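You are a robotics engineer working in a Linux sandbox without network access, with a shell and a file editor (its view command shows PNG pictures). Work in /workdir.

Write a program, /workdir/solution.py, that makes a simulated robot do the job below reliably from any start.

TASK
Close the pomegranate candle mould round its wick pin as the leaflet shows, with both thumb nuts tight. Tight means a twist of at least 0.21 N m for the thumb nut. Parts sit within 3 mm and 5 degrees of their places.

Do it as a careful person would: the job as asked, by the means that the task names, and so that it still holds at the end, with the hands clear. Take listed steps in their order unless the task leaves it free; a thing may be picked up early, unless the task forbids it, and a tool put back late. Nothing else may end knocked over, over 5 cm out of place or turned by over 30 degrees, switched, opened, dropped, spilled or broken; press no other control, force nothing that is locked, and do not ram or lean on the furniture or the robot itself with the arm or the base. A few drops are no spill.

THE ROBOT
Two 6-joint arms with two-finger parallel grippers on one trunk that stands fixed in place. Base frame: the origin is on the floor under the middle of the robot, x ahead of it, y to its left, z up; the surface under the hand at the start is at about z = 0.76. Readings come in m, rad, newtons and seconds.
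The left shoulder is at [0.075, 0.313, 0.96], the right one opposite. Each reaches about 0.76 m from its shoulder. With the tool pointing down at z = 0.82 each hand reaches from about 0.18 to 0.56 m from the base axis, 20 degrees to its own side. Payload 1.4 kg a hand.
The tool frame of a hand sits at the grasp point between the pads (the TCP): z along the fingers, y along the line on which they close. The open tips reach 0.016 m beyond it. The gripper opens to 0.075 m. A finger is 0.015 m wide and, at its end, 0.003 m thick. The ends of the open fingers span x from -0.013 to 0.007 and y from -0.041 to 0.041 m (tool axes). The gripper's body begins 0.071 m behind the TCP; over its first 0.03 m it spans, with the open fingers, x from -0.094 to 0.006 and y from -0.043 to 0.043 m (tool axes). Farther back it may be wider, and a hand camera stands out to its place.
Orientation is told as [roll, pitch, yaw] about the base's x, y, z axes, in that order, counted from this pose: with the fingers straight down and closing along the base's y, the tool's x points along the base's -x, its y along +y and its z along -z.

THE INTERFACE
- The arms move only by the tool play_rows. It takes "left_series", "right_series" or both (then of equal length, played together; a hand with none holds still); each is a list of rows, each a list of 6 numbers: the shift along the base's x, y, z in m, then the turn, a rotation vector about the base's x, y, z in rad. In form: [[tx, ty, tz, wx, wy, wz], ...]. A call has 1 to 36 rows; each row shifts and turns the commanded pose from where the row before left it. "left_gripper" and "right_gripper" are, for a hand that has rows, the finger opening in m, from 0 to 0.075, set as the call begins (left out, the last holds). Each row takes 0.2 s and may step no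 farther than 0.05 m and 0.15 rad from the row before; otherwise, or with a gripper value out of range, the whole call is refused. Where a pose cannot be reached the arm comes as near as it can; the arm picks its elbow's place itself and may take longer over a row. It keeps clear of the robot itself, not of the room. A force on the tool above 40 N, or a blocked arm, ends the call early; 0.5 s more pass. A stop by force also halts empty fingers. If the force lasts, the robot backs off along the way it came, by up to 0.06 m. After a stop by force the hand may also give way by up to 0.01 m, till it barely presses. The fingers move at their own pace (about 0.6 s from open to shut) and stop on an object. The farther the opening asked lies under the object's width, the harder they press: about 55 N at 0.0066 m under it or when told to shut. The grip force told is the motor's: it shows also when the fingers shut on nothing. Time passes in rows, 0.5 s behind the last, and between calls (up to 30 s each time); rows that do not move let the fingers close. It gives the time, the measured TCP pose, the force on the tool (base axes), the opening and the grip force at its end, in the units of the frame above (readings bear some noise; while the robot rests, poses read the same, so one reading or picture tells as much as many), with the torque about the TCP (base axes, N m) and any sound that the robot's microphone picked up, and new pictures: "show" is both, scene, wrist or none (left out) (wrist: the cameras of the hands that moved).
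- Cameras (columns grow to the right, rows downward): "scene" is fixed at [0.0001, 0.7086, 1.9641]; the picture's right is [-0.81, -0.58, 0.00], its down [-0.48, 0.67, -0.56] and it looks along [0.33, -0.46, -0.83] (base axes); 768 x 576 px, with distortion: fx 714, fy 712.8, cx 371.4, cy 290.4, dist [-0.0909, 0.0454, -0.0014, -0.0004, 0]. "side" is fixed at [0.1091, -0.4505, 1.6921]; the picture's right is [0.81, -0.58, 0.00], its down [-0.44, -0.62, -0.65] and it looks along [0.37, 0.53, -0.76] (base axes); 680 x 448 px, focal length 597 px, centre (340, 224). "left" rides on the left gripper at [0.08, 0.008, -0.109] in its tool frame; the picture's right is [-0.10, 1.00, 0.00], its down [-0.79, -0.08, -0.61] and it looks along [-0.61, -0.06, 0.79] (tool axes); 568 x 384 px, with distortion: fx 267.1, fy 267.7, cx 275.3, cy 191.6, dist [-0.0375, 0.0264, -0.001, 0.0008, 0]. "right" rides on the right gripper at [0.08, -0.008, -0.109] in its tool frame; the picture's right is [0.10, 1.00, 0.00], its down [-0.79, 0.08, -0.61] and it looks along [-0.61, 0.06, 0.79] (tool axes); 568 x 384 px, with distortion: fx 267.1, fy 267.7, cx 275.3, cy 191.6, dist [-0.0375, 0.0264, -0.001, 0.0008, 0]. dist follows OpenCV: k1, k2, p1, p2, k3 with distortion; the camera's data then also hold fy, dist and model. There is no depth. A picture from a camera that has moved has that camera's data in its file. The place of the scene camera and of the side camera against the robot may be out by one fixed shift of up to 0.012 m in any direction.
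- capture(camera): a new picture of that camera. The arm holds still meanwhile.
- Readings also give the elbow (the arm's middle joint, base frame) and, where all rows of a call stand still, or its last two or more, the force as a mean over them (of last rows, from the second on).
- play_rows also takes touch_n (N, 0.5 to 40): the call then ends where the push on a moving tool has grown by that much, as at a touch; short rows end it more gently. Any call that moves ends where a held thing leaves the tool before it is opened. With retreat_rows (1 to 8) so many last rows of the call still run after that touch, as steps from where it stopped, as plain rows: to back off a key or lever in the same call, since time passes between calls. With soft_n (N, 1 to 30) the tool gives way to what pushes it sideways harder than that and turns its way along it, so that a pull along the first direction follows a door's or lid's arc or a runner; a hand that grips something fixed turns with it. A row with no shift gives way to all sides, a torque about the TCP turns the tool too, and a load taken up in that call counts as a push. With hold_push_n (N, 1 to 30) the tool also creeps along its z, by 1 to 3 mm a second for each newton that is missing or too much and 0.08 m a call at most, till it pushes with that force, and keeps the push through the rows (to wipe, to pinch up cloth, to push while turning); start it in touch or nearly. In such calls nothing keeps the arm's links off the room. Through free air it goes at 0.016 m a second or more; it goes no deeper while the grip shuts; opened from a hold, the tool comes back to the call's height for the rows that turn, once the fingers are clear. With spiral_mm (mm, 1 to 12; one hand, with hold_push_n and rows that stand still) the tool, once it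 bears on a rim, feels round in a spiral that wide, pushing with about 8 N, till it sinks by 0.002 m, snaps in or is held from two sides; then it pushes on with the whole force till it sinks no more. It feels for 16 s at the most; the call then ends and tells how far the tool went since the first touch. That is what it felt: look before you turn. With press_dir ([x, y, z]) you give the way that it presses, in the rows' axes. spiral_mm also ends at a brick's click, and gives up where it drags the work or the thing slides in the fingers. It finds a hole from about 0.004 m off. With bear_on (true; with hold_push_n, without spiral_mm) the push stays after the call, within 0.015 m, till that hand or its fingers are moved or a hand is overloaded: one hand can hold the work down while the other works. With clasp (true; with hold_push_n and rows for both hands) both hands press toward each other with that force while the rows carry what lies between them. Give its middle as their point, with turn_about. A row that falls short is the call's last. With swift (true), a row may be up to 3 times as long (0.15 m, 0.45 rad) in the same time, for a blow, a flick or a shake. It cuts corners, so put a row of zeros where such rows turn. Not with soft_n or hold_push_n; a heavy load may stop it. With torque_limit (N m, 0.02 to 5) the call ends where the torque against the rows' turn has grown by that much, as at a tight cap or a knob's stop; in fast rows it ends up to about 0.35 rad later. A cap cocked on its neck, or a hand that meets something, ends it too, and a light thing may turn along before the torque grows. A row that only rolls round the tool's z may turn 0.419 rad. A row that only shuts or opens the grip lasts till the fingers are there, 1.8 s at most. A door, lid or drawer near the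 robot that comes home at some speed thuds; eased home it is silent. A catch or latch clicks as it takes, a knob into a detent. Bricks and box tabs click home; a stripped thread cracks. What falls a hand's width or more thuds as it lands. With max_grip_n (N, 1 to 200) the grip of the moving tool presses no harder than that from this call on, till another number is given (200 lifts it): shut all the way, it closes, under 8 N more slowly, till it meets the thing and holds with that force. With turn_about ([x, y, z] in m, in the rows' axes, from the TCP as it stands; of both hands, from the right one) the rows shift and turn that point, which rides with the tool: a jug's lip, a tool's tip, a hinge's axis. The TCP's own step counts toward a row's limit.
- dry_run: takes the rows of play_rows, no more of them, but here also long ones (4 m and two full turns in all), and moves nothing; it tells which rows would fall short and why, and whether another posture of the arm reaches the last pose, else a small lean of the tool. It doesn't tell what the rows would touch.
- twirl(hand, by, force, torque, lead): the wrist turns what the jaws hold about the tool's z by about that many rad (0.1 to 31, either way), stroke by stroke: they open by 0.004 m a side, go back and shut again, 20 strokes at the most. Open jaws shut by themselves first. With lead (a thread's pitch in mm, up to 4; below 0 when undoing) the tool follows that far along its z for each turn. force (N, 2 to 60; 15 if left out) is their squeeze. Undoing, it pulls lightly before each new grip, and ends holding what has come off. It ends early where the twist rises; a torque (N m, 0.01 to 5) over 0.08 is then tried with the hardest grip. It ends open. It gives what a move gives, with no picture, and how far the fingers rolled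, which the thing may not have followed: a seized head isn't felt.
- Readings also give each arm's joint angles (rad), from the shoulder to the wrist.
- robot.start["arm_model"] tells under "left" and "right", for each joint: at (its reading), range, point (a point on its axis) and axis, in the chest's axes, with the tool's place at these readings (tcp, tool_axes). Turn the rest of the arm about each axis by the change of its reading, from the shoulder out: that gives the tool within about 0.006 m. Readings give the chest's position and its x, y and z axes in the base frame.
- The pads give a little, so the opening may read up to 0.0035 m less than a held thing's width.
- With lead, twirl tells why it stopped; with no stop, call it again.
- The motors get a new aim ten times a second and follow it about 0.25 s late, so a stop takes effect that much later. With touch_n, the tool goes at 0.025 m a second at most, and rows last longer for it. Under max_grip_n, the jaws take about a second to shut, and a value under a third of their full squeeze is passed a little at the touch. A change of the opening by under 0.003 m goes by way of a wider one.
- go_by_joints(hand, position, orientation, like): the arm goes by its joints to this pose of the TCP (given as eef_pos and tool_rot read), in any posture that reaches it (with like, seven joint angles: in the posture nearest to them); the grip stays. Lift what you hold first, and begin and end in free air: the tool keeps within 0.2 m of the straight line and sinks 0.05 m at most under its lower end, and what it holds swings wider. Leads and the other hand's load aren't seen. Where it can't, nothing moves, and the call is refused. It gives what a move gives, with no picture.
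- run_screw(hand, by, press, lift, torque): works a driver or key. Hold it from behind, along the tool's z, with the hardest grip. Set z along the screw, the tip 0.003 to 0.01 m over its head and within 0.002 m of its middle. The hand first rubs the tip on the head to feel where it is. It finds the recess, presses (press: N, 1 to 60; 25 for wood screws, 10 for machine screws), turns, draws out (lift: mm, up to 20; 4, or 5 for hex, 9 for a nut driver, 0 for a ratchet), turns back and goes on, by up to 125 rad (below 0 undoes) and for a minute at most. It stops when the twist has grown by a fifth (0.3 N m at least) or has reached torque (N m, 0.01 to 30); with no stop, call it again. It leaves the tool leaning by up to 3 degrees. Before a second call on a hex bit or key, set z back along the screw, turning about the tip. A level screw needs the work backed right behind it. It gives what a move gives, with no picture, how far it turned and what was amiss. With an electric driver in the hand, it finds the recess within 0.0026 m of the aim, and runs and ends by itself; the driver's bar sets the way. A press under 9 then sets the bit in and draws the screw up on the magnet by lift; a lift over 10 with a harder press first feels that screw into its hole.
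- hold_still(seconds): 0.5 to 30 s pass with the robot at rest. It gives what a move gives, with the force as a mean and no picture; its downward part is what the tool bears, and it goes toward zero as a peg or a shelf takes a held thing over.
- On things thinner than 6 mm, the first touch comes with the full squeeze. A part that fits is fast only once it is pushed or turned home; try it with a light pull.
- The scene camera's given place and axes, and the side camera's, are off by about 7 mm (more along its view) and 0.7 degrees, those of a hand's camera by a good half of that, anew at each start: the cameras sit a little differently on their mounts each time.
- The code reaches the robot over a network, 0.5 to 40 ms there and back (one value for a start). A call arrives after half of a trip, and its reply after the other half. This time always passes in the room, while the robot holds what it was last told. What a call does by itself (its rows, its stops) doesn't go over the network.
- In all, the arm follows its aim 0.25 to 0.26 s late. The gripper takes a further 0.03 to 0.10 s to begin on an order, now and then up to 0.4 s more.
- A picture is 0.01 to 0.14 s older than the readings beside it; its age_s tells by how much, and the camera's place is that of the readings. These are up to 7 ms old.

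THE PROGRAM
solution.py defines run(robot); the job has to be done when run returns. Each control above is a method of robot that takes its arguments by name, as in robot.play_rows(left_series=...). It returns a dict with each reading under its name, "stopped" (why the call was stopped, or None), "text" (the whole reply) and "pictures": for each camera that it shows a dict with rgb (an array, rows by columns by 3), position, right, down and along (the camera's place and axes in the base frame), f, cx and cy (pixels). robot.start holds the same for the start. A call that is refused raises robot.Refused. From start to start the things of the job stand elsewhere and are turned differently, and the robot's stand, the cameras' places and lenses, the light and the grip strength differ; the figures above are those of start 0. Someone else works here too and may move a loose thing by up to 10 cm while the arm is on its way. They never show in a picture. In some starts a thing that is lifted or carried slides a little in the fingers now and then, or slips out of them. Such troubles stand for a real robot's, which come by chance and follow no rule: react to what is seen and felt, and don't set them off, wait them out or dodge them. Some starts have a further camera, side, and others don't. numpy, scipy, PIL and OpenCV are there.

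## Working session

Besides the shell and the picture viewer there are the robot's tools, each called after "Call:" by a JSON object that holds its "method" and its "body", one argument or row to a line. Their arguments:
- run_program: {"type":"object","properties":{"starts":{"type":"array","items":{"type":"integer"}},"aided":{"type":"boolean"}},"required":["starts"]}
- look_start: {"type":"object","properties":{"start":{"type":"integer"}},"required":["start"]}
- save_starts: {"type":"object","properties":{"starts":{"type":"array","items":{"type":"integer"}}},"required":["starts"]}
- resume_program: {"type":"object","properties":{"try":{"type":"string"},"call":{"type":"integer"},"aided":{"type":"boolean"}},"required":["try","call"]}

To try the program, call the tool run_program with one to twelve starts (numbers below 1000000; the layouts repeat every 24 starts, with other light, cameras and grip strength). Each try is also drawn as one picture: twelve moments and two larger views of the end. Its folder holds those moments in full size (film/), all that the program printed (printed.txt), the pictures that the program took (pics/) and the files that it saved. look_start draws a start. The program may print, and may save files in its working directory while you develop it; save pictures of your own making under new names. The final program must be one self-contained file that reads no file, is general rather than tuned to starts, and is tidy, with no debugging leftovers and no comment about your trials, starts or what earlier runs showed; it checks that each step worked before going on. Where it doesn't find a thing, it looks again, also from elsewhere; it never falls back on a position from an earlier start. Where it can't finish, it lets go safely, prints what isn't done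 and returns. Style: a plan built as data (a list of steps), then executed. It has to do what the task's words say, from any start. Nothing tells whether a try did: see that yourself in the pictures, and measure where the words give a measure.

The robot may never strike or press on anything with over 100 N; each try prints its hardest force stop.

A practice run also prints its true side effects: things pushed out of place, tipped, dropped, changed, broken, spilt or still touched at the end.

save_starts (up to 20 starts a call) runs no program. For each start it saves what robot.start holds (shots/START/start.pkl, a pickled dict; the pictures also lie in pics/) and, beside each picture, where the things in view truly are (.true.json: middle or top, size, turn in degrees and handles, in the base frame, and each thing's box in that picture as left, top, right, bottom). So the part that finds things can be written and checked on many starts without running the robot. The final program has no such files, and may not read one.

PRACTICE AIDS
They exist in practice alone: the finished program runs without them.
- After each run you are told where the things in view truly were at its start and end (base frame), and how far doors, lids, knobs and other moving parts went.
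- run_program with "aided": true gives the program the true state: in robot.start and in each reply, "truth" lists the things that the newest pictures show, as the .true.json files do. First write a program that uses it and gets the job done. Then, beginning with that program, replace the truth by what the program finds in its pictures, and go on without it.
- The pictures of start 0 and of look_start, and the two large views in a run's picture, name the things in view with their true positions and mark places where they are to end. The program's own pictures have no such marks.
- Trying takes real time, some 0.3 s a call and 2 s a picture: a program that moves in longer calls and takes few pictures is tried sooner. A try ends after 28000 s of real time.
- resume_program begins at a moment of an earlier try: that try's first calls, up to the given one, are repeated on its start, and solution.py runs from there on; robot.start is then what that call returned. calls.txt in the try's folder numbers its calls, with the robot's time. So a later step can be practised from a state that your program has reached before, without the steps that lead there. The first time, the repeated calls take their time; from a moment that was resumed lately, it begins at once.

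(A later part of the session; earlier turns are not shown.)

Call:
{"method": "run_program", "body": {
  "starts": [252,253,254,255,256,257,258,259,260,261,262,263],
  "aided": true
}}

```text
start 252: the program ran to its end; ended at 1302 s after 668 calls; force stops 0; side effects: none; picture: runs/036_start252/film.png
truly, at the start (base frame, m): mould clamp plate middle [0.436, -0.027, 0.803], turned -101.0 degrees; lower mould half middle [0.447, 0.168, 0.786], turned 164.0 degrees; wick pin middle [0.509, 0.239, 0.816], turned -90.0 degrees; upper mould half middle [0.578, -0.398, 0.784], turned 6.0 degrees; thumb nut middle [0.544, -0.311, 0.778], turned -29.0 degrees; thumb nut middle [0.533, -0.175, 0.769], turned 121.0 degrees; sponge middle [0.225, -0.68, 0.776]; craft stick middle [0.47, 0.435, 0.761], turned -92.0 degrees; craft stick middle [0.483, 0.424, 0.761], turned -92.0 degrees; craft stick middle [0.497, 0.441, 0.761], turned -90.0 degrees; craft stick middle [0.512, 0.419, 0.761], turned -88.0 degrees; craft stick middle [0.537, 0.447, 0.761], turned -81.0 degrees; lower mould board middle [0.448, 0.238, 0.775], turned -90.0 degrees; upper mould board middle [0.514, -0.339, 0.764], turned -79.0 degrees; craft stick middle [0.582, 0.415, 0.761], turned -66.0 degrees; kitchen scale middle [0.25, 0.78, 0.769], turned -90.0 degrees
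truly, at the end (base frame, m): mould clamp plate middle [0.437, -0.027, 0.803], turned -100.0 degrees; lower mould half middle [0.438, -0.028, 0.791], turned 80.0 degrees; wick pin middle [0.436, -0.028, 0.818], turned -141.0 degrees; upper mould half middle [0.438, -0.027, 0.823], turned -100.0 degrees; thumb nut middle [0.446, 0.018, 0.847], turned -160.0 degrees; thumb nut middle [0.429, -0.072, 0.847], turned 171.0 degrees; craft stick middle [0.47, 0.435, 0.761], turned -92.0 degrees; craft stick middle [0.483, 0.424, 0.761], turned -92.0 degrees; craft stick middle [0.497, 0.441, 0.761], turned -90.0 degrees; upper mould board middle [0.514, -0.339, 0.764], turned -79.0 degrees; craft stick middle [0.512, 0.419, 0.761], turned -88.0 degrees; lower mould board middle [0.448, 0.238, 0.775], turned -90.0 degrees; sponge middle [0.225, -0.68, 0.776]; craft stick middle [0.537, 0.447, 0.761], turned -81.0 degrees; craft stick middle [0.582, 0.415, 0.761], turned -66.0 degrees; steel wax pitcher middle [0.613, -0.576, 0.808], turned 60.0 degrees
truly, parts that move: kitchen scale tare button slides from 0 (shut) to 2 (open) mm: -0 at the start, -0 to -0 on the way, -0 at the end; left hot plate heat dial turns from 210 (shut) to 0 (open) degrees: 210 at the start, 210 to 210 on the way, 210 at the end
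The wick pin stands within 3.0 degrees of upright.
   put aside upper mould half
The thumb nut holds against 0.44 N m.
The thumb nut holds against 0.47 N m.
The thumb nut holds against 0.42 N m.
The wick pin stands within 2.2 degrees of upright.
The mould is closed and both thumb nuts are tight.
00:33:50 calls 668 pics 102 real 2168s (moves 1942, pics 110)

start 253: the program ran to its end; ended at 1281 s after 665 calls; force stops 0; side effects: none; picture: runs/036_start253/film.png
truly, at the start (base frame, m): mould clamp plate middle [0.436, 0.099, 0.803], turned -87.0 degrees; lower mould half middle [0.372, 0.348, 0.785], turned 125.0 degrees; wick pin middle [0.571, 0.306, 0.816], turned -91.0 degrees; upper mould half middle [0.421, -0.184, 0.784], turned 90.0 degrees; thumb nut middle [0.604, -0.258, 0.769], turned -42.0 degrees; thumb nut middle [0.638, -0.175, 0.778], turned 65.0 degrees; sponge middle [0.225, -0.53, 0.776]; candle snuffer middle [0.257, -0.67, 0.775], turned 174.0 degrees; trivet middle [0.45, -0.61, 0.769], turned -85.0 degrees; lower mould board middle [0.511, 0.306, 0.775], turned -91.0 degrees; steel wax pitcher middle [0.613, -0.426, 0.808], turned 60.0 degrees; steel wax pitcher middle [0.599, -0.637, 0.808], turned 30.0 degrees; upper mould board middle [0.514, -0.121, 0.764], turned -85.0 degrees
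truly, at the end (base frame, m): mould clamp plate middle [0.437, 0.099, 0.803], turned -87.0 degrees; lower mould half middle [0.437, 0.099, 0.791], turned 93.0 degrees; wick pin middle [0.437, 0.099, 0.818], turned -118.0 degrees; upper mould half middle [0.437, 0.099, 0.823], turned -87.0 degrees; thumb nut middle [0.439, 0.053, 0.847], turned -147.0 degrees; thumb nut middle [0.434, 0.145, 0.847], turned -21.0 degrees; sponge middle [0.225, -0.53, 0.776]; trivet middle [0.45, -0.61, 0.769], turned -85.0 degrees; craft stick middle [0.47, 0.585, 0.761], turned -92.0 degrees; craft stick middle [0.483, 0.574, 0.761], turned -92.0 degrees; candle snuffer middle [0.257, -0.67, 0.775], turned 174.0 degrees; lower mould board middle [0.511, 0.306, 0.775], turned -91.0 degrees; craft stick middle [0.512, 0.569, 0.761], turned -88.0 degrees; craft stick middle [0.497, 0.591, 0.761], turned -90.0 degrees; steel wax pitcher middle [0.613, -0.426, 0.808], turned 60.0 degrees; craft stick middle [0.537, 0.597, 0.761], turned -81.0 degrees
truly, parts that move: left hot plate heat dial turns from 210 (shut) to 0 (open) degrees: 210 at the start, 210 to 210 on the way, 210 at the end; right hot plate heat dial turns from 210 (shut) to 0 (open) degrees: 210 at the start, 210 to 210 on the way, 210 at the end
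The wick pin stands within 3.2 degrees of upright.
   put aside upper mould half
The thumb nut holds against 0.40 N m.
The thumb nut holds against 0.44 N m.
The thumb nut holds against 0.41 N m.
The wick pin stands within 0.8 degrees of upright.
The mould is closed and both thumb nuts are tight.
00:35:05 calls 665 pics 104 real 2138s (moves 1903, pics 112)

start 254: the program ran to its end; ended at 1537 s after 846 calls; force stops 0; side effects: none; picture: runs/036_start254/film.png
truly, at the start (base frame, m): mould clamp plate middle [0.459, -0.086, 0.803], turned -82.0 degrees; lower mould half middle [0.384, 0.091, 0.786], turned -97.0 degrees; wick pin middle [0.535, 0.156, 0.816], turned -99.0 degrees; upper mould half middle [0.417, -0.424, 0.784], turned -135.0 degrees; thumb nut middle [0.564, -0.432, 0.778], turned 12.0 degrees; thumb nut middle [0.643, -0.435, 0.778], turned -139.0 degrees; sponge middle [0.225, -0.73, 0.776]; lower mould board middle [0.474, 0.165, 0.775], turned -99.0 degrees; upper mould board middle [0.509, -0.381, 0.764], turned -85.0 degrees; candle snuffer middle [0.257, -0.87, 0.775], turned 174.0 degrees; trivet middle [0.45, -0.81, 0.769], turned -85.0 degrees; craft stick middle [0.483, 0.374, 0.761], turned -92.0 degrees; craft stick middle [0.47, 0.385, 0.761], turned -92.0 degrees
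truly, at the end (base frame, m): mould clamp plate middle [0.459, -0.086, 0.803], turned -82.0 degrees; lower mould half middle [0.459, -0.086, 0.791], turned -82.0 degrees; wick pin middle [0.46, -0.087, 0.818], turned -172.0 degrees; upper mould half middle [0.459, -0.086, 0.823], turned -82.0 degrees; thumb nut middle [0.465, -0.132, 0.847], turned -79.0 degrees; thumb nut middle [0.453, -0.041, 0.847], turned 161.0 degrees; craft stick middle [0.47, 0.385, 0.761], turned -92.0 degrees; craft stick middle [0.483, 0.374, 0.761], turned -92.0 degrees; craft stick middle [0.497, 0.391, 0.761], turned -90.0 degrees; upper mould board middle [0.509, -0.381, 0.764], turned -85.0 degrees; craft stick middle [0.512, 0.369, 0.761], turned -88.0 degrees; craft stick middle [0.537, 0.397, 0.761], turned -81.0 degrees; sponge middle [0.225, -0.73, 0.776]; craft stick middle [0.582, 0.365, 0.761], turned -66.0 degrees; kitchen scale middle [0.25, 0.73, 0.769], turned -90.0 degrees; lower mould board middle [0.474, 0.165, 0.775], turned -99.0 degrees
truly, parts that move: left hot plate heat dial turns from 210 (shut) to 0 (open) degrees: 210 at the start, 210 to 210 on the way, 210 at the end; kitchen scale tare button slides from 0 (shut) to 2 (open) mm: -0 at the start, -0 to -0 on the way, -0 at the end
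To put the lower half over the studs: the lower mould half slipped out of the fingers.
The wick pin stands within 2.2 degrees of upright.
To start the first thumb nut: the thumb nut slipped out of the fingers.
To start the first thumb nut: the thumb nut slipped out of the fingers.
   put aside thumb nut
To start the first thumb nut: the thumb nut slipped out of the fingers.
The thumb nut holds against 0.42 N m.
The thumb nut holds against 0.39 N m.
The thumb nut holds against 0.40 N m.
The wick pin stands within 1.8 degrees of upright.
The mould is closed and both thumb nuts are tight.
00:38:38 calls 846 pics 146 real 2456s (moves 2144, pics 146)

start 255: the program ran to its end; ended at 1320 s after 690 calls; force stops 0; side effects: none; picture: runs/036_start255/film.png
truly, at the start (base frame, m): mould clamp plate middle [0.441, -0.025, 0.803], turned -85.0 degrees; lower mould half middle [0.4, 0.14, 0.786], turned -99.0 degrees; wick pin middle [0.591, 0.186, 0.816], turned -90.0 degrees; upper mould half middle [0.475, -0.335, 0.784], turned 106.0 degrees; thumb nut middle [0.559, -0.366, 0.778], turned 104.0 degrees; thumb nut middle [0.692, -0.329, 0.769], turned -34.0 degrees; craft stick middle [0.47, 0.435, 0.761], turned -92.0 degrees; upper mould board middle [0.521, -0.287, 0.764], turned -82.0 degrees; craft stick middle [0.483, 0.424, 0.761], turned -92.0 degrees; craft stick middle [0.497, 0.441, 0.761], turned -90.0 degrees; craft stick middle [0.512, 0.419, 0.761], turned -88.0 degrees; craft stick middle [0.537, 0.447, 0.761], turned -81.0 degrees; craft stick middle [0.582, 0.415, 0.761], turned -66.0 degrees; kitchen scale middle [0.25, 0.78, 0.769], turned -90.0 degrees; lower mould board middle [0.53, 0.186, 0.775], turned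 -90.0 degrees; wax pellet tub middle [0.445, 0.79, 0.815], turned -70.0 degrees
truly, at the end (base frame, m): mould clamp plate middle [0.441, -0.025, 0.803], turned -85.0 degrees; lower mould half middle [0.441, -0.024, 0.791], turned -85.0 degrees; wick pin middle [0.44, -0.023, 0.818], turned -102.0 degrees; upper mould half middle [0.442, -0.025, 0.823], turned -85.0 degrees; thumb nut middle [0.445, -0.071, 0.847], turned 1.0 degrees; thumb nut middle [0.437, 0.021, 0.847], turned 39.0 degrees; craft stick middle [0.47, 0.435, 0.761], turned -92.0 degrees; craft stick middle [0.483, 0.424, 0.761], turned -92.0 degrees; craft stick middle [0.497, 0.441, 0.761], turned -90.0 degrees; craft stick middle [0.512, 0.419, 0.761], turned -88.0 degrees; sponge middle [0.225, -0.68, 0.776]; craft stick middle [0.537, 0.447, 0.761], turned -81.0 degrees; upper mould board middle [0.521, -0.287, 0.764], turned -82.0 degrees; craft stick middle [0.582, 0.415, 0.761], turned -66.0 degrees; lower mould board middle [0.53, 0.186, 0.775], turned -90.0 degrees; steel wax pitcher middle [0.613, -0.576, 0.808], turned 60.0 degrees
truly, parts that move: kitchen scale tare button slides from 0 (shut) to 2 (open) mm: -0 at the start, -0 to -0 on the way, -0 at the end; left hot plate heat dial turns from 210 (shut) to 0 (open) degrees: 210 at the start, 210 to 210 on the way, 210 at the end
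The wick pin stands within 2.1 degrees of upright.
To start the second thumb nut: the thumb nut isn't where it was.
   put aside thumb nut
The thumb nut holds against 0.50 N m.
The thumb nut holds against 0.47 N m.
The thumb nut holds against 0.42 N m.
The wick pin stands within 2.7 degrees of upright.
The mould is closed and both thumb nuts are tight.
00:36:31 calls 690 pics 106 real 2224s (moves 1991, pics 109)

start 256: the program ran to its end; ended at 1147 s after 568 calls; force stops 0; side effects: none; picture: runs/036_start256/film.png
truly, at the start (base frame, m): mould clamp plate middle [0.445, 0.031, 0.803], turned -108.0 degrees; lower mould half middle [0.44, 0.33, 0.786], turned 139.0 degrees; wick pin middle [0.558, 0.258, 0.816], turned -90.0 degrees; upper mould half middle [0.385, -0.173, 0.783], turned 158.0 degrees; thumb nut middle [0.615, -0.065, 0.769], turned 23.0 degrees; thumb nut middle [0.557, -0.286, 0.778], turned -76.0 degrees; sponge middle [0.225, -0.63, 0.776]; craft stick middle [0.47, 0.485, 0.761], turned -92.0 degrees; craft stick middle [0.483, 0.474, 0.761], turned -92.0 degrees; craft stick middle [0.497, 0.491, 0.761], turned -90.0 degrees; craft stick middle [0.512, 0.469, 0.761], turned -88.0 degrees; craft stick middle [0.537, 0.497, 0.761], turned -81.0 degrees; upper mould board middle [0.519, -0.251, 0.764], turned -92.0 degrees; trivet middle [0.45, -0.71, 0.769], turned -85.0 degrees; steel wax pitcher middle [0.613, -0.526, 0.808], turned 60.0 degrees; kitchen scale middle [0.25, 0.83, 0.769], turned -90.0 degrees
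truly, at the end (base frame, m): mould clamp plate middle [0.445, 0.031, 0.803], turned -108.0 degrees; lower mould half middle [0.445, 0.031, 0.791], turned -108.0 degrees; wick pin middle [0.445, 0.031, 0.818], turned -116.0 degrees; upper mould half middle [0.446, 0.032, 0.823], turned -108.0 degrees; thumb nut middle [0.431, -0.013, 0.847], turned -73.0 degrees; thumb nut middle [0.46, 0.075, 0.847], turned 150.0 degrees; craft stick middle [0.47, 0.485, 0.761], turned -92.0 degrees; sponge middle [0.225, -0.63, 0.776]; craft stick middle [0.483, 0.474, 0.761], turned -92.0 degrees; craft stick middle [0.497, 0.491, 0.761], turned -90.0 degrees; craft stick middle [0.512, 0.469, 0.761], turned -88.0 degrees; craft stick middle [0.537, 0.497, 0.761], turned -81.0 degrees; lower mould board middle [0.497, 0.258, 0.775], turned -90.0 degrees; upper mould board middle [0.519, -0.251, 0.764], turned -92.0 degrees; craft stick middle [0.582, 0.465, 0.761], turned -66.0 degrees; steel wax pitcher middle [0.613, -0.526, 0.808], turned 60.0 degrees
truly, parts that move: kitchen scale tare button slides from 0 (shut) to 2 (open) mm: -0 at the start, -0 to -0 on the way, -0 at the end; left hot plate heat dial turns from 210 (shut) to 0 (open) degrees: 210 at the start, 210 to 210 on the way, 210 at the end
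The wick pin stands within 1.0 degrees of upright.
The thumb nut holds against 0.42 N m.
The thumb nut holds against 0.42 N m.
The thumb nut holds against 0.40 N m.
The wick pin stands within 0.3 degrees of upright.
The mould is closed and both thumb nuts are tight.
00:32:30 calls 568 pics 84 real 1983s (moves 1761, pics 97)

start 257: the program ran to its end; ended at 1195 s after 605 calls; force stops 0; side effects: none; picture: runs/036_start257/film.png
truly, at the start (base frame, m): mould clamp plate middle [0.447, 0.038, 0.803], turned -117.0 degrees; lower mould half middle [0.459, 0.37, 0.786], turned 7.0 degrees; wick pin middle [0.527, 0.327, 0.816], turned -86.0 degrees; upper mould half middle [0.49, -0.281, 0.784], turned -152.0 degrees; thumb nut middle [0.563, -0.183, 0.778], turned 18.0 degrees; thumb nut middle [0.624, -0.094, 0.778], turned 22.0 degrees; sponge middle [0.225, -0.58, 0.776]; craft stick middle [0.47, 0.535, 0.761], turned -92.0 degrees; craft stick middle [0.483, 0.524, 0.761], turned -92.0 degrees; craft stick middle [0.497, 0.541, 0.761], turned -90.0 degrees; lower mould board middle [0.467, 0.322, 0.775], turned -86.0 degrees; craft stick middle [0.512, 0.519, 0.761], turned -88.0 degrees; trivet middle [0.45, -0.66, 0.769], turned -85.0 degrees; candle snuffer middle [0.257, -0.72, 0.775], turned 174.0 degrees; craft stick middle [0.537, 0.547, 0.761], turned -81.0 degrees; steel wax pitcher middle [0.613, -0.476, 0.808], turned 60.0 degrees
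truly, at the end (base frame, m): mould clamp plate middle [0.447, 0.038, 0.803], turned -117.0 degrees; lower mould half middle [0.448, 0.038, 0.791], turned -117.0 degrees; wick pin middle [0.446, 0.039, 0.818], turned 71.0 degrees; upper mould half middle [0.448, 0.039, 0.823], turned -117.0 degrees; thumb nut middle [0.426, -0.003, 0.847], turned -57.0 degrees; thumb nut middle [0.468, 0.079, 0.847], turned -81.0 degrees; sponge middle [0.225, -0.58, 0.776]; lower mould board middle [0.467, 0.322, 0.775], turned -86.0 degrees; craft stick middle [0.47, 0.535, 0.761], turned -92.0 degrees; craft stick middle [0.483, 0.524, 0.761], turned -92.0 degrees; craft stick middle [0.497, 0.541, 0.761], turned -90.0 degrees; craft stick middle [0.512, 0.519, 0.761], turned -88.0 degrees; trivet middle [0.45, -0.66, 0.769], turned -85.0 degrees; craft stick middle [0.537, 0.547, 0.761], turned -81.0 degrees; candle snuffer middle [0.257, -0.72, 0.775], turned 174.0 degrees; steel wax pitcher middle [0.613, -0.476, 0.808], turned 60.0 degrees
truly, parts that move: left hot plate heat dial turns from 210 (shut) to 0 (open) degrees: 210 at the start, 210 to 210 on the way, 210 at the end
The wick pin stands within 2.1 degrees of upright.
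The thumb nut holds against 0.42 N m.
The thumb nut holds against 0.39 N m.
The thumb nut holds against 0.47 N m.
The wick pin stands within 2.3 degrees of upright.
The mould is closed and both thumb nuts are tight.
00:33:01 calls 605 pics 90 real 2070s (moves 1829, pics 106)

start 258: the program ran to its end; ended at 1229 s after 619 calls; force stops 0; side effects: none; picture: runs/036_start258/film.png
truly, at the start (base frame, m): mould clamp plate middle [0.449, 0.112, 0.803], turned -69.0 degrees; lower mould half middle [0.376, 0.402, 0.786], turned -173.0 degrees; wick pin middle [0.529, 0.354, 0.816], turned -86.0 degrees; upper mould half middle [0.406, -0.087, 0.784], turned -105.0 degrees; thumb nut middle [0.633, -0.215, 0.778], turned 129.0 degrees; thumb nut middle [0.649, -0.133, 0.778], turned 19.0 degrees; sponge middle [0.225, -0.53, 0.776]; trivet middle [0.45, -0.61, 0.769], turned -85.0 degrees; candle snuffer middle [0.257, -0.67, 0.775], turned 174.0 degrees; craft stick middle [0.47, 0.585, 0.761], turned -92.0 degrees; craft stick middle [0.483, 0.574, 0.761], turned -92.0 degrees; lower mould board middle [0.469, 0.349, 0.775], turned -86.0 degrees; craft stick middle [0.497, 0.591, 0.761], turned -90.0 degrees; craft stick middle [0.512, 0.569, 0.761], turned -88.0 degrees; steel wax pitcher middle [0.613, -0.426, 0.808], turned 60.0 degrees; craft stick middle [0.537, 0.597, 0.761], turned -81.0 degrees
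truly, at the end (base frame, m): mould clamp plate middle [0.449, 0.112, 0.803], turned -69.0 degrees; lower mould half middle [0.449, 0.113, 0.791], turned 111.0 degrees; wick pin middle [0.45, 0.115, 0.818], turned -139.0 degrees; upper mould half middle [0.45, 0.112, 0.823], turned -69.0 degrees; thumb nut middle [0.465, 0.069, 0.847], turned 32.0 degrees; thumb nut middle [0.432, 0.155, 0.847], turned -76.0 degrees; sponge middle [0.225, -0.53, 0.776]; lower mould board middle [0.469, 0.349, 0.775], turned -86.0 degrees; trivet middle [0.45, -0.61, 0.769], turned -85.0 degrees; craft stick middle [0.47, 0.585, 0.761], turned -92.0 degrees; craft stick middle [0.483, 0.574, 0.761], turned -92.0 degrees; candle snuffer middle [0.257, -0.67, 0.775], turned 174.0 degrees; craft stick middle [0.512, 0.569, 0.761], turned -88.0 degrees; craft stick middle [0.497, 0.591, 0.761], turned -90.0 degrees; craft stick middle [0.537, 0.597, 0.761], turned -81.0 degrees; steel wax pitcher middle [0.613, -0.426, 0.808], turned 60.0 degrees
truly, parts that move: left hot plate heat dial turns from 210 (shut) to 0 (open) degrees: 210 at the start, 210 to 210 on the way, 210 at the end; right hot plate heat dial turns from 210 (shut) to 0 (open) degrees: 210 at the start, 210 to 210 on the way, 210 at the end
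The wick pin stands within 3.2 degrees of upright.
The thumb nut holds against 0.42 N m.
The thumb nut holds against 0.39 N m.
The thumb nut holds against 0.41 N m.
The wick pin stands within 2.9 degrees of upright.
The mould is closed and both thumb nuts are tight.
00:32:42 calls 619 pics 95 real 2099s (moves 1869, pics 106)

start 259: the program ran to its end; ended at 1175 s after 602 calls; force stops 0; side effects: none; picture: runs/036_start259/film.png
truly, at the start (base frame, m): mould clamp plate middle [0.457, 0.02, 0.803], turned -84.0 degrees; lower mould half middle [0.417, 0.198, 0.786], turned 30.0 degrees; wick pin middle [0.595, 0.258, 0.816], turned -92.0 degrees; upper mould half middle [0.482, -0.179, 0.784], turned -112.0 degrees; thumb nut middle [0.506, -0.275, 0.778], turned 102.0 degrees; thumb nut middle [0.585, -0.274, 0.778], turned -161.0 degrees; sponge middle [0.225, -0.63, 0.776]; lower mould board middle [0.534, 0.259, 0.775], turned -92.0 degrees; candle snuffer middle [0.257, -0.77, 0.775], turned 174.0 degrees; trivet middle [0.45, -0.71, 0.769], turned -85.0 degrees; upper mould board middle [0.507, -0.266, 0.764], turned -91.0 degrees; steel wax pitcher middle [0.613, -0.526, 0.808], turned 60.0 degrees
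truly, at the end (base frame, m): mould clamp plate middle [0.457, 0.02, 0.803], turned -84.0 degrees; lower mould half middle [0.458, 0.02, 0.791], turned -84.0 degrees; wick pin middle [0.459, 0.021, 0.818], turned -127.0 degrees; upper mould half middle [0.457, 0.021, 0.823], turned -84.0 degrees; thumb nut middle [0.462, -0.025, 0.847], turned -50.0 degrees; thumb nut middle [0.452, 0.066, 0.847], turned 77.0 degrees; sponge middle [0.225, -0.63, 0.776]; craft stick middle [0.47, 0.485, 0.761], turned -92.0 degrees; craft stick middle [0.483, 0.474, 0.761], turned -92.0 degrees; craft stick middle [0.497, 0.491, 0.761], turned -90.0 degrees; craft stick middle [0.512, 0.469, 0.761], turned -88.0 degrees; craft stick middle [0.537, 0.497, 0.761], turned -81.0 degrees; upper mould board middle [0.507, -0.266, 0.764], turned -91.0 degrees; lower mould board middle [0.534, 0.259, 0.775], turned -92.0 degrees; craft stick middle [0.582, 0.465, 0.761], turned -66.0 degrees; trivet middle [0.45, -0.71, 0.769], turned -85.0 degrees
truly, parts that move: kitchen scale tare button slides from 0 (shut) to 2 (open) mm: -0 at the start, -0 to -0 on the way, -0 at the end; left hot plate heat dial turns from 210 (shut) to 0 (open) degrees: 210 at the start, 210 to 210 on the way, 210 at the end
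The wick pin stands within 2.3 degrees of upright.
The thumb nut holds against 0.44 N m.
The thumb nut holds against 0.52 N m.
The thumb nut holds against 0.41 N m.
The wick pin stands within 3.1 degrees of upright.
The mould is closed and both thumb nuts are tight.
00:32:15 calls 602 pics 90 real 2026s (moves 1801, pics 101)

start 260: the program ran to its end; ended at 1368 s after 714 calls; force stops 0; side effects: none; picture: runs/036_start260/film.png
truly, at the start (base frame, m): mould clamp plate middle [0.428, -0.078, 0.803], turned -102.0 degrees; lower mould half middle [0.539, 0.086, 0.786], turned 30.0 degrees; wick pin middle [0.568, 0.18, 0.815], turned -84.0 degrees; upper mould half middle [0.417, -0.301, 0.784], turned 78.0 degrees; thumb nut middle [0.627, -0.172, 0.769], turned 71.0 degrees; thumb nut middle [0.607, -0.313, 0.778], turned 100.0 degrees; craft stick middle [0.47, 0.385, 0.761], turned -92.0 degrees; craft stick middle [0.483, 0.374, 0.761], turned -92.0 degrees; sponge middle [0.225, -0.73, 0.776]; craft stick middle [0.497, 0.391, 0.761], turned -90.0 degrees; craft stick middle [0.512, 0.369, 0.761], turned -88.0 degrees; kitchen scale middle [0.25, 0.73, 0.769], turned -90.0 degrees; craft stick middle [0.537, 0.397, 0.761], turned -81.0 degrees; upper mould board middle [0.515, -0.364, 0.764], turned -77.0 degrees; wax pellet tub middle [0.445, 0.74, 0.815], turned -70.0 degrees; craft stick middle [0.582, 0.365, 0.761], turned -66.0 degrees
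truly, at the end (base frame, m): mould clamp plate middle [0.427, -0.078, 0.803], turned -102.0 degrees; lower mould half middle [0.427, -0.078, 0.791], turned 79.0 degrees; wick pin middle [0.425, -0.079, 0.818], turned -119.0 degrees; upper mould half middle [0.427, -0.078, 0.823], turned -101.0 degrees; thumb nut middle [0.418, -0.123, 0.847], turned -14.0 degrees; thumb nut middle [0.436, -0.033, 0.847], turned 91.0 degrees; craft stick middle [0.47, 0.385, 0.761], turned -92.0 degrees; craft stick middle [0.483, 0.374, 0.761], turned -92.0 degrees; upper mould board middle [0.515, -0.364, 0.764], turned -77.0 degrees; craft stick middle [0.497, 0.391, 0.761], turned -90.0 degrees; craft stick middle [0.512, 0.369, 0.761], turned -88.0 degrees; craft stick middle [0.537, 0.397, 0.761], turned -81.0 degrees; kitchen scale middle [0.25, 0.73, 0.769], turned -90.0 degrees; sponge middle [0.225, -0.73, 0.776]; craft stick middle [0.582, 0.365, 0.761], turned -66.0 degrees; wax pellet tub middle [0.445, 0.74, 0.815], turned -70.0 degrees
truly, parts that move: left hot plate heat dial turns from 210 (shut) to 0 (open) degrees: 210 at the start, 210 to 210 on the way, 210 at the end; kitchen scale tare button slides from 0 (shut) to 2 (open) mm: -0 at the start, -0 to -0 on the way, -0 at the end
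The wick pin stands within 2.3 degrees of upright.
To start the first thumb nut: the thumb nut isn't where it was.
   put aside thumb nut
The thumb nut holds against 0.45 N m.
The thumb nut holds against 0.45 N m.
The thumb nut holds against 0.55 N m.
The wick pin stands within 2.5 degrees of upright.
The mould is closed and both thumb nuts are tight.
00:35:10 calls 714 pics 115 real 2247s (moves 1977, pics 122)

start 261: the program ran to its end; ended at 1297 s after 660 calls; force stops 0; side effects: none; picture: runs/036_start261/film.png
truly, at the start (base frame, m): mould clamp plate middle [0.456, 0.106, 0.803], turned -90.0 degrees; lower mould half middle [0.435, 0.383, 0.786], turned -157.0 degrees; wick pin middle [0.59, 0.326, 0.816], turned -93.0 degrees; upper mould half middle [0.431, -0.276, 0.784], turned 133.0 degrees; thumb nut middle [0.533, -0.233, 0.778], turned 50.0 degrees; thumb nut middle [0.636, 0.016, 0.769], turned -166.0 degrees; craft stick middle [0.47, 0.535, 0.761], turned -92.0 degrees; craft stick middle [0.483, 0.524, 0.761], turned -92.0 degrees; craft stick middle [0.497, 0.541, 0.761], turned -90.0 degrees; craft stick middle [0.512, 0.519, 0.761], turned -88.0 degrees; upper mould board middle [0.521, -0.207, 0.764], turned -84.0 degrees; craft stick middle [0.537, 0.547, 0.761], turned -81.0 degrees; lower mould board middle [0.529, 0.328, 0.775], turned -93.0 degrees; craft stick middle [0.582, 0.515, 0.761], turned -66.0 degrees; kitchen scale middle [0.25, 0.88, 0.769], turned -90.0 degrees
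truly, at the end (base frame, m): mould clamp plate middle [0.456, 0.106, 0.803], turned -90.0 degrees; lower mould half middle [0.457, 0.105, 0.791], turned 90.0 degrees; wick pin middle [0.457, 0.106, 0.818], turned -89.0 degrees; upper mould half middle [0.457, 0.106, 0.823], turned -90.0 degrees; thumb nut middle [0.456, 0.06, 0.847], turned -99.0 degrees; thumb nut middle [0.457, 0.152, 0.847], turned 171.0 degrees; sponge middle [0.225, -0.58, 0.776]; craft stick middle [0.47, 0.535, 0.761], turned -92.0 degrees; craft stick middle [0.483, 0.524, 0.761], turned -92.0 degrees; craft stick middle [0.497, 0.541, 0.761], turned -90.0 degrees; craft stick middle [0.512, 0.519, 0.761], turned -88.0 degrees; lower mould board middle [0.529, 0.328, 0.775], turned -93.0 degrees; craft stick middle [0.537, 0.547, 0.761], turned -81.0 degrees; trivet middle [0.45, -0.66, 0.769], turned -85.0 degrees; candle snuffer middle [0.257, -0.72, 0.775], turned 174.0 degrees; upper mould board middle [0.521, -0.207, 0.764], turned -84.0 degrees
truly, parts that move: left hot plate heat dial turns from 210 (shut) to 0 (open) degrees: 210 at the start, 210 to 210 on the way, 210 at the end
The wick pin stands within 2.3 degrees of upright.
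   put aside thumb nut
The thumb nut holds against 0.47 N m.
The thumb nut holds against 0.40 N m.
The thumb nut holds against 0.41 N m.
The wick pin stands within 0.3 degrees of upright.
The mould is closed and both thumb nuts are tight.
00:34:40 calls 660 pics 103 real 2170s (moves 1909, pics 114)

start 262: the program ran to its end; ended at 1257 s after 655 calls; force stops 0; side effects: none; picture: runs/036_start262/film.png
truly, at the start (base frame, m): mould clamp plate middle [0.454, -0.119, 0.803], turned -63.0 degrees; lower mould half middle [0.442, 0.226, 0.786], turned -161.0 degrees; wick pin middle [0.493, 0.161, 0.816], turned -85.0 degrees; upper mould half middle [0.449, -0.4, 0.784], turned -162.0 degrees; thumb nut middle [0.672, -0.212, 0.769], turned -121.0 degrees; thumb nut middle [0.599, -0.346, 0.778], turned -64.0 degrees; lower mould board middle [0.432, 0.155, 0.775], turned -85.0 degrees; sponge middle [0.225, -0.73, 0.776]; upper mould board middle [0.51, -0.34, 0.764], turned -90.0 degrees; trivet middle [0.45, -0.81, 0.769], turned -85.0 degrees
truly, at the end (base frame, m): mould clamp plate middle [0.453, -0.119, 0.803], turned -63.0 degrees; lower mould half middle [0.453, -0.119, 0.791], turned 116.0 degrees; wick pin middle [0.453, -0.118, 0.818], turned -51.0 degrees; upper mould half middle [0.453, -0.12, 0.823], turned -63.0 degrees; thumb nut middle [0.433, -0.078, 0.847], turned 103.0 degrees; thumb nut middle [0.474, -0.16, 0.847], turned -176.0 degrees; craft stick middle [0.47, 0.385, 0.761], turned -92.0 degrees; craft stick middle [0.483, 0.374, 0.761], turned -92.0 degrees; craft stick middle [0.497, 0.391, 0.761], turned -90.0 degrees; upper mould board middle [0.51, -0.34, 0.764], turned -90.0 degrees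; craft stick middle [0.512, 0.369, 0.761], turned -88.0 degrees; craft stick middle [0.537, 0.397, 0.761], turned -81.0 degrees; kitchen scale middle [0.25, 0.73, 0.769], turned -90.0 degrees; lower mould board middle [0.432, 0.155, 0.775], turned -85.0 degrees; sponge middle [0.225, -0.73, 0.776]; craft stick middle [0.582, 0.365, 0.761], turned -66.0 degrees
truly, parts that move: kitchen scale tare button slides from 0 (shut) to 2 (open) mm: -0 at the start, -0 to -0 on the way, -0 at the end; left hot plate heat dial turns from 210 (shut) to 0 (open) degrees: 210 at the start, 210 to 210 on the way, 210 at the end
The wick pin stands within 2.9 degrees of upright.
The thumb nut holds against 0.42 N m.
The thumb nut holds against 0.40 N m.
The thumb nut holds against 0.46 N m.
The wick pin stands within 2.3 degrees of upright.
The mould is closed and both thumb nuts are tight.
00:33:54 calls 655 pics 105 real 2072s (moves 1831, pics 118)

start 263: the program ran to its end; ended at 1525 s after 816 calls; force stops 0; side effects: none; picture: runs/036_start263/film.png
truly, at the start (base frame, m): mould clamp plate middle [0.432, 0.135, 0.803], turned -97.0 degrees; lower mould half middle [0.4, 0.322, 0.786], turned 68.0 degrees; wick pin middle [0.556, 0.351, 0.816], turned -94.0 degrees; upper mould half middle [0.488, -0.239, 0.784], turned 11.0 degrees; thumb nut middle [0.599, 0.042, 0.769], turned 44.0 degrees; thumb nut middle [0.63, -0.104, 0.778], turned -18.0 degrees; sponge middle [0.225, -0.53, 0.776]; lower mould board middle [0.495, 0.354, 0.775], turned -94.0 degrees; trivet middle [0.45, -0.61, 0.769], turned -85.0 degrees; candle snuffer middle [0.257, -0.67, 0.775], turned 174.0 degrees; steel wax pitcher middle [0.613, -0.426, 0.808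], turned 60.0 degrees; craft stick middle [0.483, 0.574, 0.761], turned -92.0 degrees; craft stick middle [0.47, 0.585, 0.761], turned -92.0 degrees; upper mould board middle [0.515, -0.142, 0.764], turned -87.0 degrees; craft stick middle [0.512, 0.569, 0.761], turned -88.0 degrees; craft stick middle [0.497, 0.591, 0.761], turned -90.0 degrees
truly, at the end (base frame, m): mould clamp plate middle [0.432, 0.135, 0.803], turned -96.0 degrees; lower mould half middle [0.432, 0.135, 0.791], turned -97.0 degrees; wick pin middle [0.434, 0.135, 0.818], turned -127.0 degrees; upper mould half middle [0.432, 0.135, 0.823], turned -97.0 degrees; thumb nut middle [0.427, 0.089, 0.847], turned -25.0 degrees; thumb nut middle [0.437, 0.181, 0.847], turned 60.0 degrees; sponge middle [0.225, -0.53, 0.776]; lower mould board middle [0.495, 0.354, 0.775], turned -94.0 degrees; candle snuffer middle [0.257, -0.67, 0.775], turned 174.0 degrees; trivet middle [0.45, -0.61, 0.769], turned -85.0 degrees; craft stick middle [0.47, 0.585, 0.761], turned -92.0 degrees; craft stick middle [0.483, 0.574, 0.761], turned -92.0 degrees; craft stick middle [0.512, 0.569, 0.761], turned -88.0 degrees; craft stick middle [0.497, 0.591, 0.761], turned -90.0 degrees; craft stick middle [0.537, 0.597, 0.761], turned -81.0 degrees; steel wax pitcher middle [0.613, -0.426, 0.808], turned 60.0 degrees
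truly, parts that move: left hot plate heat dial turns from 210 (shut) to 0 (open) degrees: 210 at the start, 210 to 210 on the way, 210 at the end
The wick pin stands within 2.7 degrees of upright.
   put aside upper mould half
To close the mould with the upper half: the upper mould half slipped out of the fingers.
To close the mould with the upper half: the upper mould half slipped out of the fingers.
   put aside thumb nut
To start the first thumb nut: the thumb nut slipped out of the fingers.
   put aside thumb nut
The thumb nut holds against 0.45 N m.
The thumb nut holds against 0.39 N m.
The thumb nut holds against 0.48 N m.
The wick pin stands within 2.1 degrees of upright.
The mould is closed and both thumb nuts are tight.
00:39:46 calls 816 pics 135 real 2475s (moves 2178, pics 139)
```

```bash
cd /workdir; for d in runs/036_* runs/035_*; do echo $d; grep -E " stands |== STEP (leave|close)" $d/log.txt | grep -v "##" | cut -c1-110; done
```

```text
runs/036_start252
[151]  stands True [-2.4  2.7] err[-3.2 -5.4  0.3] tilt 3.6/3 [-2.  1.] scores 0.72 0.81 0.83 0.89
[177]  stands True [ 2.4 -1.9] err[ 0.1 -5.1  0.2] tilt 3.1/3 [ 1. -2.] scores 0.66 0.70 0.76 0.81
[177] == STEP close the mould with the upper half 491s
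[605] == STEP leave the wick pin upright 2060s
[617]  stands True [ 2.  -4.2] err[-0.3 -4.4 -0. ] tilt 4.7/5 [ 1. -3.] scores 0.73 0.46 0.65 0.74
[642]  stands True [-2.5  3. ] err[-0.7 -3.4  0.2] tilt 3.9/4 [-2.  2.] scores 0.79 0.69 0.40 0.68
[667]  stands True [-2.1 -0.4] err[-0.1 -4.   0.2] tilt 2.1/3 [-2.  0.] scores 0.76 0.65 0.48 0.80
runs/036_start253
[176]  stands True [-3.  1.] err[ 0.8 -8.2 -0.1] tilt 3.1/3 [-2.  1.] scores 0.19 0.74 0.74 0.88
[176] == STEP close the mould with the upper half 501s
[602] == STEP leave the wick pin upright 2030s
[614]  stands True [-4.2  2.2] err[-0.1 -8.1  0.5] tilt 4.8/5 [-3.  2.] scores 0.52 0.67 0.73 0.70
[639]  stands True [3.3 0.9] err[ 0.4 -8.6  0.1] tilt 3.4/4 [2. 1.] scores 0.62 0.56 0.68 0.80
[664]  stands True [-0.7  0.3] err[-0.2 -7.7  0.1] tilt 0.7/0 [0. 0.] scores 0.62 0.77 0.77 0.86
runs/036_start254
[199]  stands True [-2.4  3.5] err[1.5 4.5 0.5] tilt 4.2/4 [-2.  2.] scores 0.70 0.81 0.76 0.82
[225]  stands True [ 3.6 -1.4] err[2.8 3.7 0.3] tilt 3.9/4 [ 2. -1.] scores 0.63 0.54 0.78 0.80
[250]  stands True [-3.9 -0.4] err[2.4 4.2 0.5] tilt 3.9/4 [-3.  0.] scores 0.61 0.71 0.74 0.79
[275]  stands True [ 0.4 -2.1] err[3.  4.2 0.6] tilt 2.2/3 [ 0. -1.] scores 0.69 0.41 0.77 0.83
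[275] == STEP close the mould with the upper half 702s
[782] == STEP leave the wick pin upright 2351s
[794]  stands True [-2.5 -4.1] err[1.9 2.7 0.4] tilt 4.8/5 [-1. -2.] scores 0.83 0.75 0.71 0.71
[819]  stands True [2.1 2.6] err[2.3 3.8 0.8] tilt 3.3/3 [2. 2.] scores 0.80 0.79 0.67 0.65
[845]  stands True [ 0.9 -1.6] err[2.7 3.9 1. ] tilt 1.9/2 [ 1. -1.] scores 0.84 0.67 0.63 0.82
runs/036_start255
[152]  stands True [-2.5  2.5] err[0.3 1.2 0.3] tilt 3.5/3 [-2.  1.] scores 0.65 0.79 0.83 0.91
[178]  stands True [ 1.4 -3.9] err[0.7 0.3 0.7] tilt 4.2/5 [ 1. -3.] scores 0.70 0.64 0.75 0.83
[203]  stands True [-2.1  0.1] err[1.2 1.  0. ] tilt 2.1/2 [-2.  0.] scores 0.53 0.62 0.63 0.84
[203] == STEP close the mould with the upper half 554s
[652] == STEP leave the wick pin upright 2155s
[664]  stands True [ 3.1 -3.5] err[ 1.3  0.7 -0.2] tilt 4.7/5 [ 2. -3.] scores 0.70 0.58 0.67 0.79
[689]  stands True [-1.9  1.8] err[ 0.4  1.2 -0.1] tilt 2.6/3 [-1.  1.] scores 0.78 0.71 0.45 0.63
runs/036_start256
[168]  stands True [-0.7  0.6] err[ 2.6 -2.8  0.6] tilt 1.0/0 [-1.  0.] scores 0.69 0.77 0.80 0.91
[168] == STEP close the mould with the upper half 506s
[555] == STEP leave the wick pin upright 1957s
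[567]  stands True [0.1 0.3] err[ 1.6 -2.7  0.2] tilt 0.3/0 [0. 0.] scores 0.69 0.73 0.56 0.64
runs/036_start257
[154]  stands True [-4.5 -0.8] err[-8.4  0.3  0.9] tilt 4.6/4 [-3.  0.] scores 0.58 0.75 0.77 0.85
[179]  stands True [2.1 0.3] err[-7.2  1.2  0.5] tilt 2.1/2 [1. 0.] scores 0.75 0.75 0.80 0.87
[179] == STEP close the mould with the upper half 537s
[566] == STEP leave the wick pin upright 1994s
[578]  stands True [ 4.2 -2.2] err[-8.8 -1.   0.3] tilt 4.7/5 [ 3. -1.] scores 0.52 0.52 0.65 0.60
[604]  stands True [-1.9  1.3] err[-9.1 -1.1  0.6] tilt 2.3/3 [-2.  1.] scores 0.61 0.61 0.70 0.81
runs/036_start258
[170]  stands True [-3.1  0.7] err[-2.9  6.6  0.7] tilt 3.2/3 [-2.  0.] scores 0.41 0.64 0.70 0.86
[170] == STEP close the mould with the upper half 482s
[556] == STEP leave the wick pin upright 1990s
[568]  stands True [-4.4  2.5] err[-5.6  4.1  0.5] tilt 5.0/5 [-2.  1.] scores 0.46 0.54 0.71 0.74
[593]  stands True [4.2 1. ] err[-4.   4.1  0.5] tilt 4.3/5 [3. 0.] scores 0.63 0.64 0.57 0.67
[618]  stands True [0.8 2.9] err[-4.3  4.2  0.6] tilt 3.0/3 [1. 2.] scores 0.55 0.59 0.49 0.81
runs/036_start259
[152]  stands True [ 1.9 -1.3] err[ 8.  -1.9  0.6] tilt 2.3/3 [ 1. -1.] scores 0.70 0.79 0.82 0.80
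[152] == STEP close the mould with the upper half 459s
[538] == STEP leave the wick pin upright 1917s
[550]  stands True [ 0.7 -4.8] err[ 4.9 -0.5  0.3] tilt 4.8/5 [ 0. -3.] scores 0.61 0.45 0.43 0.56
[576]  stands True [-0.1  4.7] err[6.8 1.5 0.4] tilt 4.7/5 [-1.  3.] scores 0.65 0.31 0.57 0.78
[601]  stands True [2.2 2.2] err[6.3 1.  0.2] tilt 3.1/3 [1. 1.] scores 0.61 0.51 0.59 0.72
runs/036_start260
[190]  stands True [-1.9 -2.7] err[  5.8 -11.4  -0.2] tilt 3.3/4 [-1. -2.] scores 0.76 0.83 0.85 0.82
[216]  stands True [2.3 0.5] err[  7.5 -10.5   0.3] tilt 2.3/2 [1. 0.] scores 0.73 0.53 0.67 0.79
[216] == STEP close the mould with the upper half 603s
[651] == STEP leave the wick pin upright 2139s
[663]  stands True [-3.1 -3.2] err[  7.  -12.4   0.4] tilt 4.4/5 [-2. -2.] scores 0.66 0.71 0.81 0.74
[688]  stands True [1.9 2.8] err[  7.5 -11.    0.4] tilt 3.4/4 [1. 2.] scores 0.82 0.80 0.51 0.45
[713]  stands True [-2.4 -0.5] err[  7.1 -10.4   0.2] tilt 2.5/3 [-2. -1.] scores 0.75 0.75 0.66 0.81
runs/036_start261
[172]  stands True [ 3.3 -0.1] err[ 5.  -3.5  0.4] tilt 3.3/3 [3. 0.] scores 0.49 0.60 0.74 0.81
[197]  stands True [-3.1  1.5] err[ 5.7 -3.9  0.4] tilt 3.4/3 [-2.  1.] scores 0.54 0.68 0.73 0.84
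[222]  stands True [ 0.3 -2.3] err[ 6.1 -3.6  0.5] tilt 2.3/2 [ 1. -2.] scores 0.55 0.65 0.78 0.83
[222] == STEP close the mould with the upper half 638s
[647] == STEP leave the wick pin upright 2147s
[659]  stands True [-0.2  0.2] err[ 6.2 -5.   1. ] tilt 0.3/0 [0. 1.] scores 0.64 0.70 0.74 0.82
runs/036_start262
[183]  stands True [-1.8  3.2] err[-1.3 -7.   0.2] tilt 3.7/4 [-1.  2.] scores 0.80 0.73 0.24 0.77
[208]  stands True [-2.7 -0.9] err[-0.9 -6.6  0.9] tilt 2.8/3 [-2. -1.] scores 0.55 0.75 0.66 0.77
[208] == STEP close the mould with the upper half 569s
[592] == STEP leave the wick pin upright 1965s
[604]  stands True [-4.9 -0.1] err[ 0.3 -8.1  0.6] tilt 4.9/5 [-3.  0.] scores 0.63 0.53 0.61 0.74
[629]  stands True [3.4 0.6] err[ 0.5 -7.3  0.6] tilt 3.4/4 [3. 0.] scores 0.71 0.65 0.64 0.55
[654]  stands True [-0.7  2.2] err[ 1.1 -7.6  0.7] tilt 2.3/2 [0. 1.] scores 0.81 0.77 0.55 0.58
runs/036_start263
[160]  stands True [3.5 0.4] err[14.2 14.9 -0. ] tilt 3.5/4 [2. 0.] scores 0.57 0.62 0.73 0.80
[185]  stands True [-2.7 -0.1] err[13.3 14.7  0.1] tilt 2.7/2 [-2.  0.] scores 0.40 0.62 0.72 0.85
[185] == STEP close the mould with the upper half 540s
[753] == STEP leave the wick pin upright 2373s
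[765]  stands True [-4.9 -1.9] err[10.6 14.6  0.2] tilt 5.2/5 [-3. -1.] scores 0.64 0.71 0.57 0.77
[790]  stands True [1.7 3.7] err[12.1 16.  -0. ] tilt 4.1/4 [1. 2.] scores 0.58 0.44 0.54 0.73
[815]  stands True [2.1 0.4] err[11.4 15.4  0.3] tilt 2.2/3 [2. 0.] scores 0.66 0.59 0.64 0.74
runs/035_start241
[154]  stands True [ 2.2 -0.8] err[7.  5.9 0.7] tilt 2.3/2 [ 2. -1.] scores 0.60 0.79 0.75 0.83
[154] == STEP close the mould with the upper half 376s
[604] == STEP leave the wick pin upright 2287s
[616]  stands True [-2.3 -4.2] err[7.7 6.4 0.7] tilt 4.8/5 [-2. -2.] scores 0.62 0.48 0.66 0.86
[641]  stands True [0.7 4. ] err[8.3 7.9 0.6] tilt 4.1/4 [0. 3.] scores 0.69 0.41 0.53 0.84
[666]  stands True [2.2 2. ] err[8.4 7.4 0.5] tilt 3.0/3 [1. 2.] scores 0.56 0.54 0.52 0.78
runs/035_start246
[164]  stands True [-2.9  1.1] err[ 3.  11.7  0.2] tilt 3.1/3 [-2.  1.] scores 0.47 0.74 0.75 0.84
[164] == STEP close the mould with the upper half 407s
[626] == STEP leave the wick pin upright 2371s
[638]  stands True [-4.1  2.3] err[ 2.2 11.4 -0.3] tilt 4.7/5 [-2.  1.] scores 0.66 0.56 0.40 0.31
[664]  stands True [ 3.5 -1.3] err[3.8 9.1 0.2] tilt 3.7/4 [ 3. -1.] scores 0.64 0.64 0.67 0.75
[689]  stands True [-0.7 -1.4] err[3.7 9.2 0.5] tilt 1.5/2 [ 0. -1.] scores 0.54 0.65 0.63 0.84
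```

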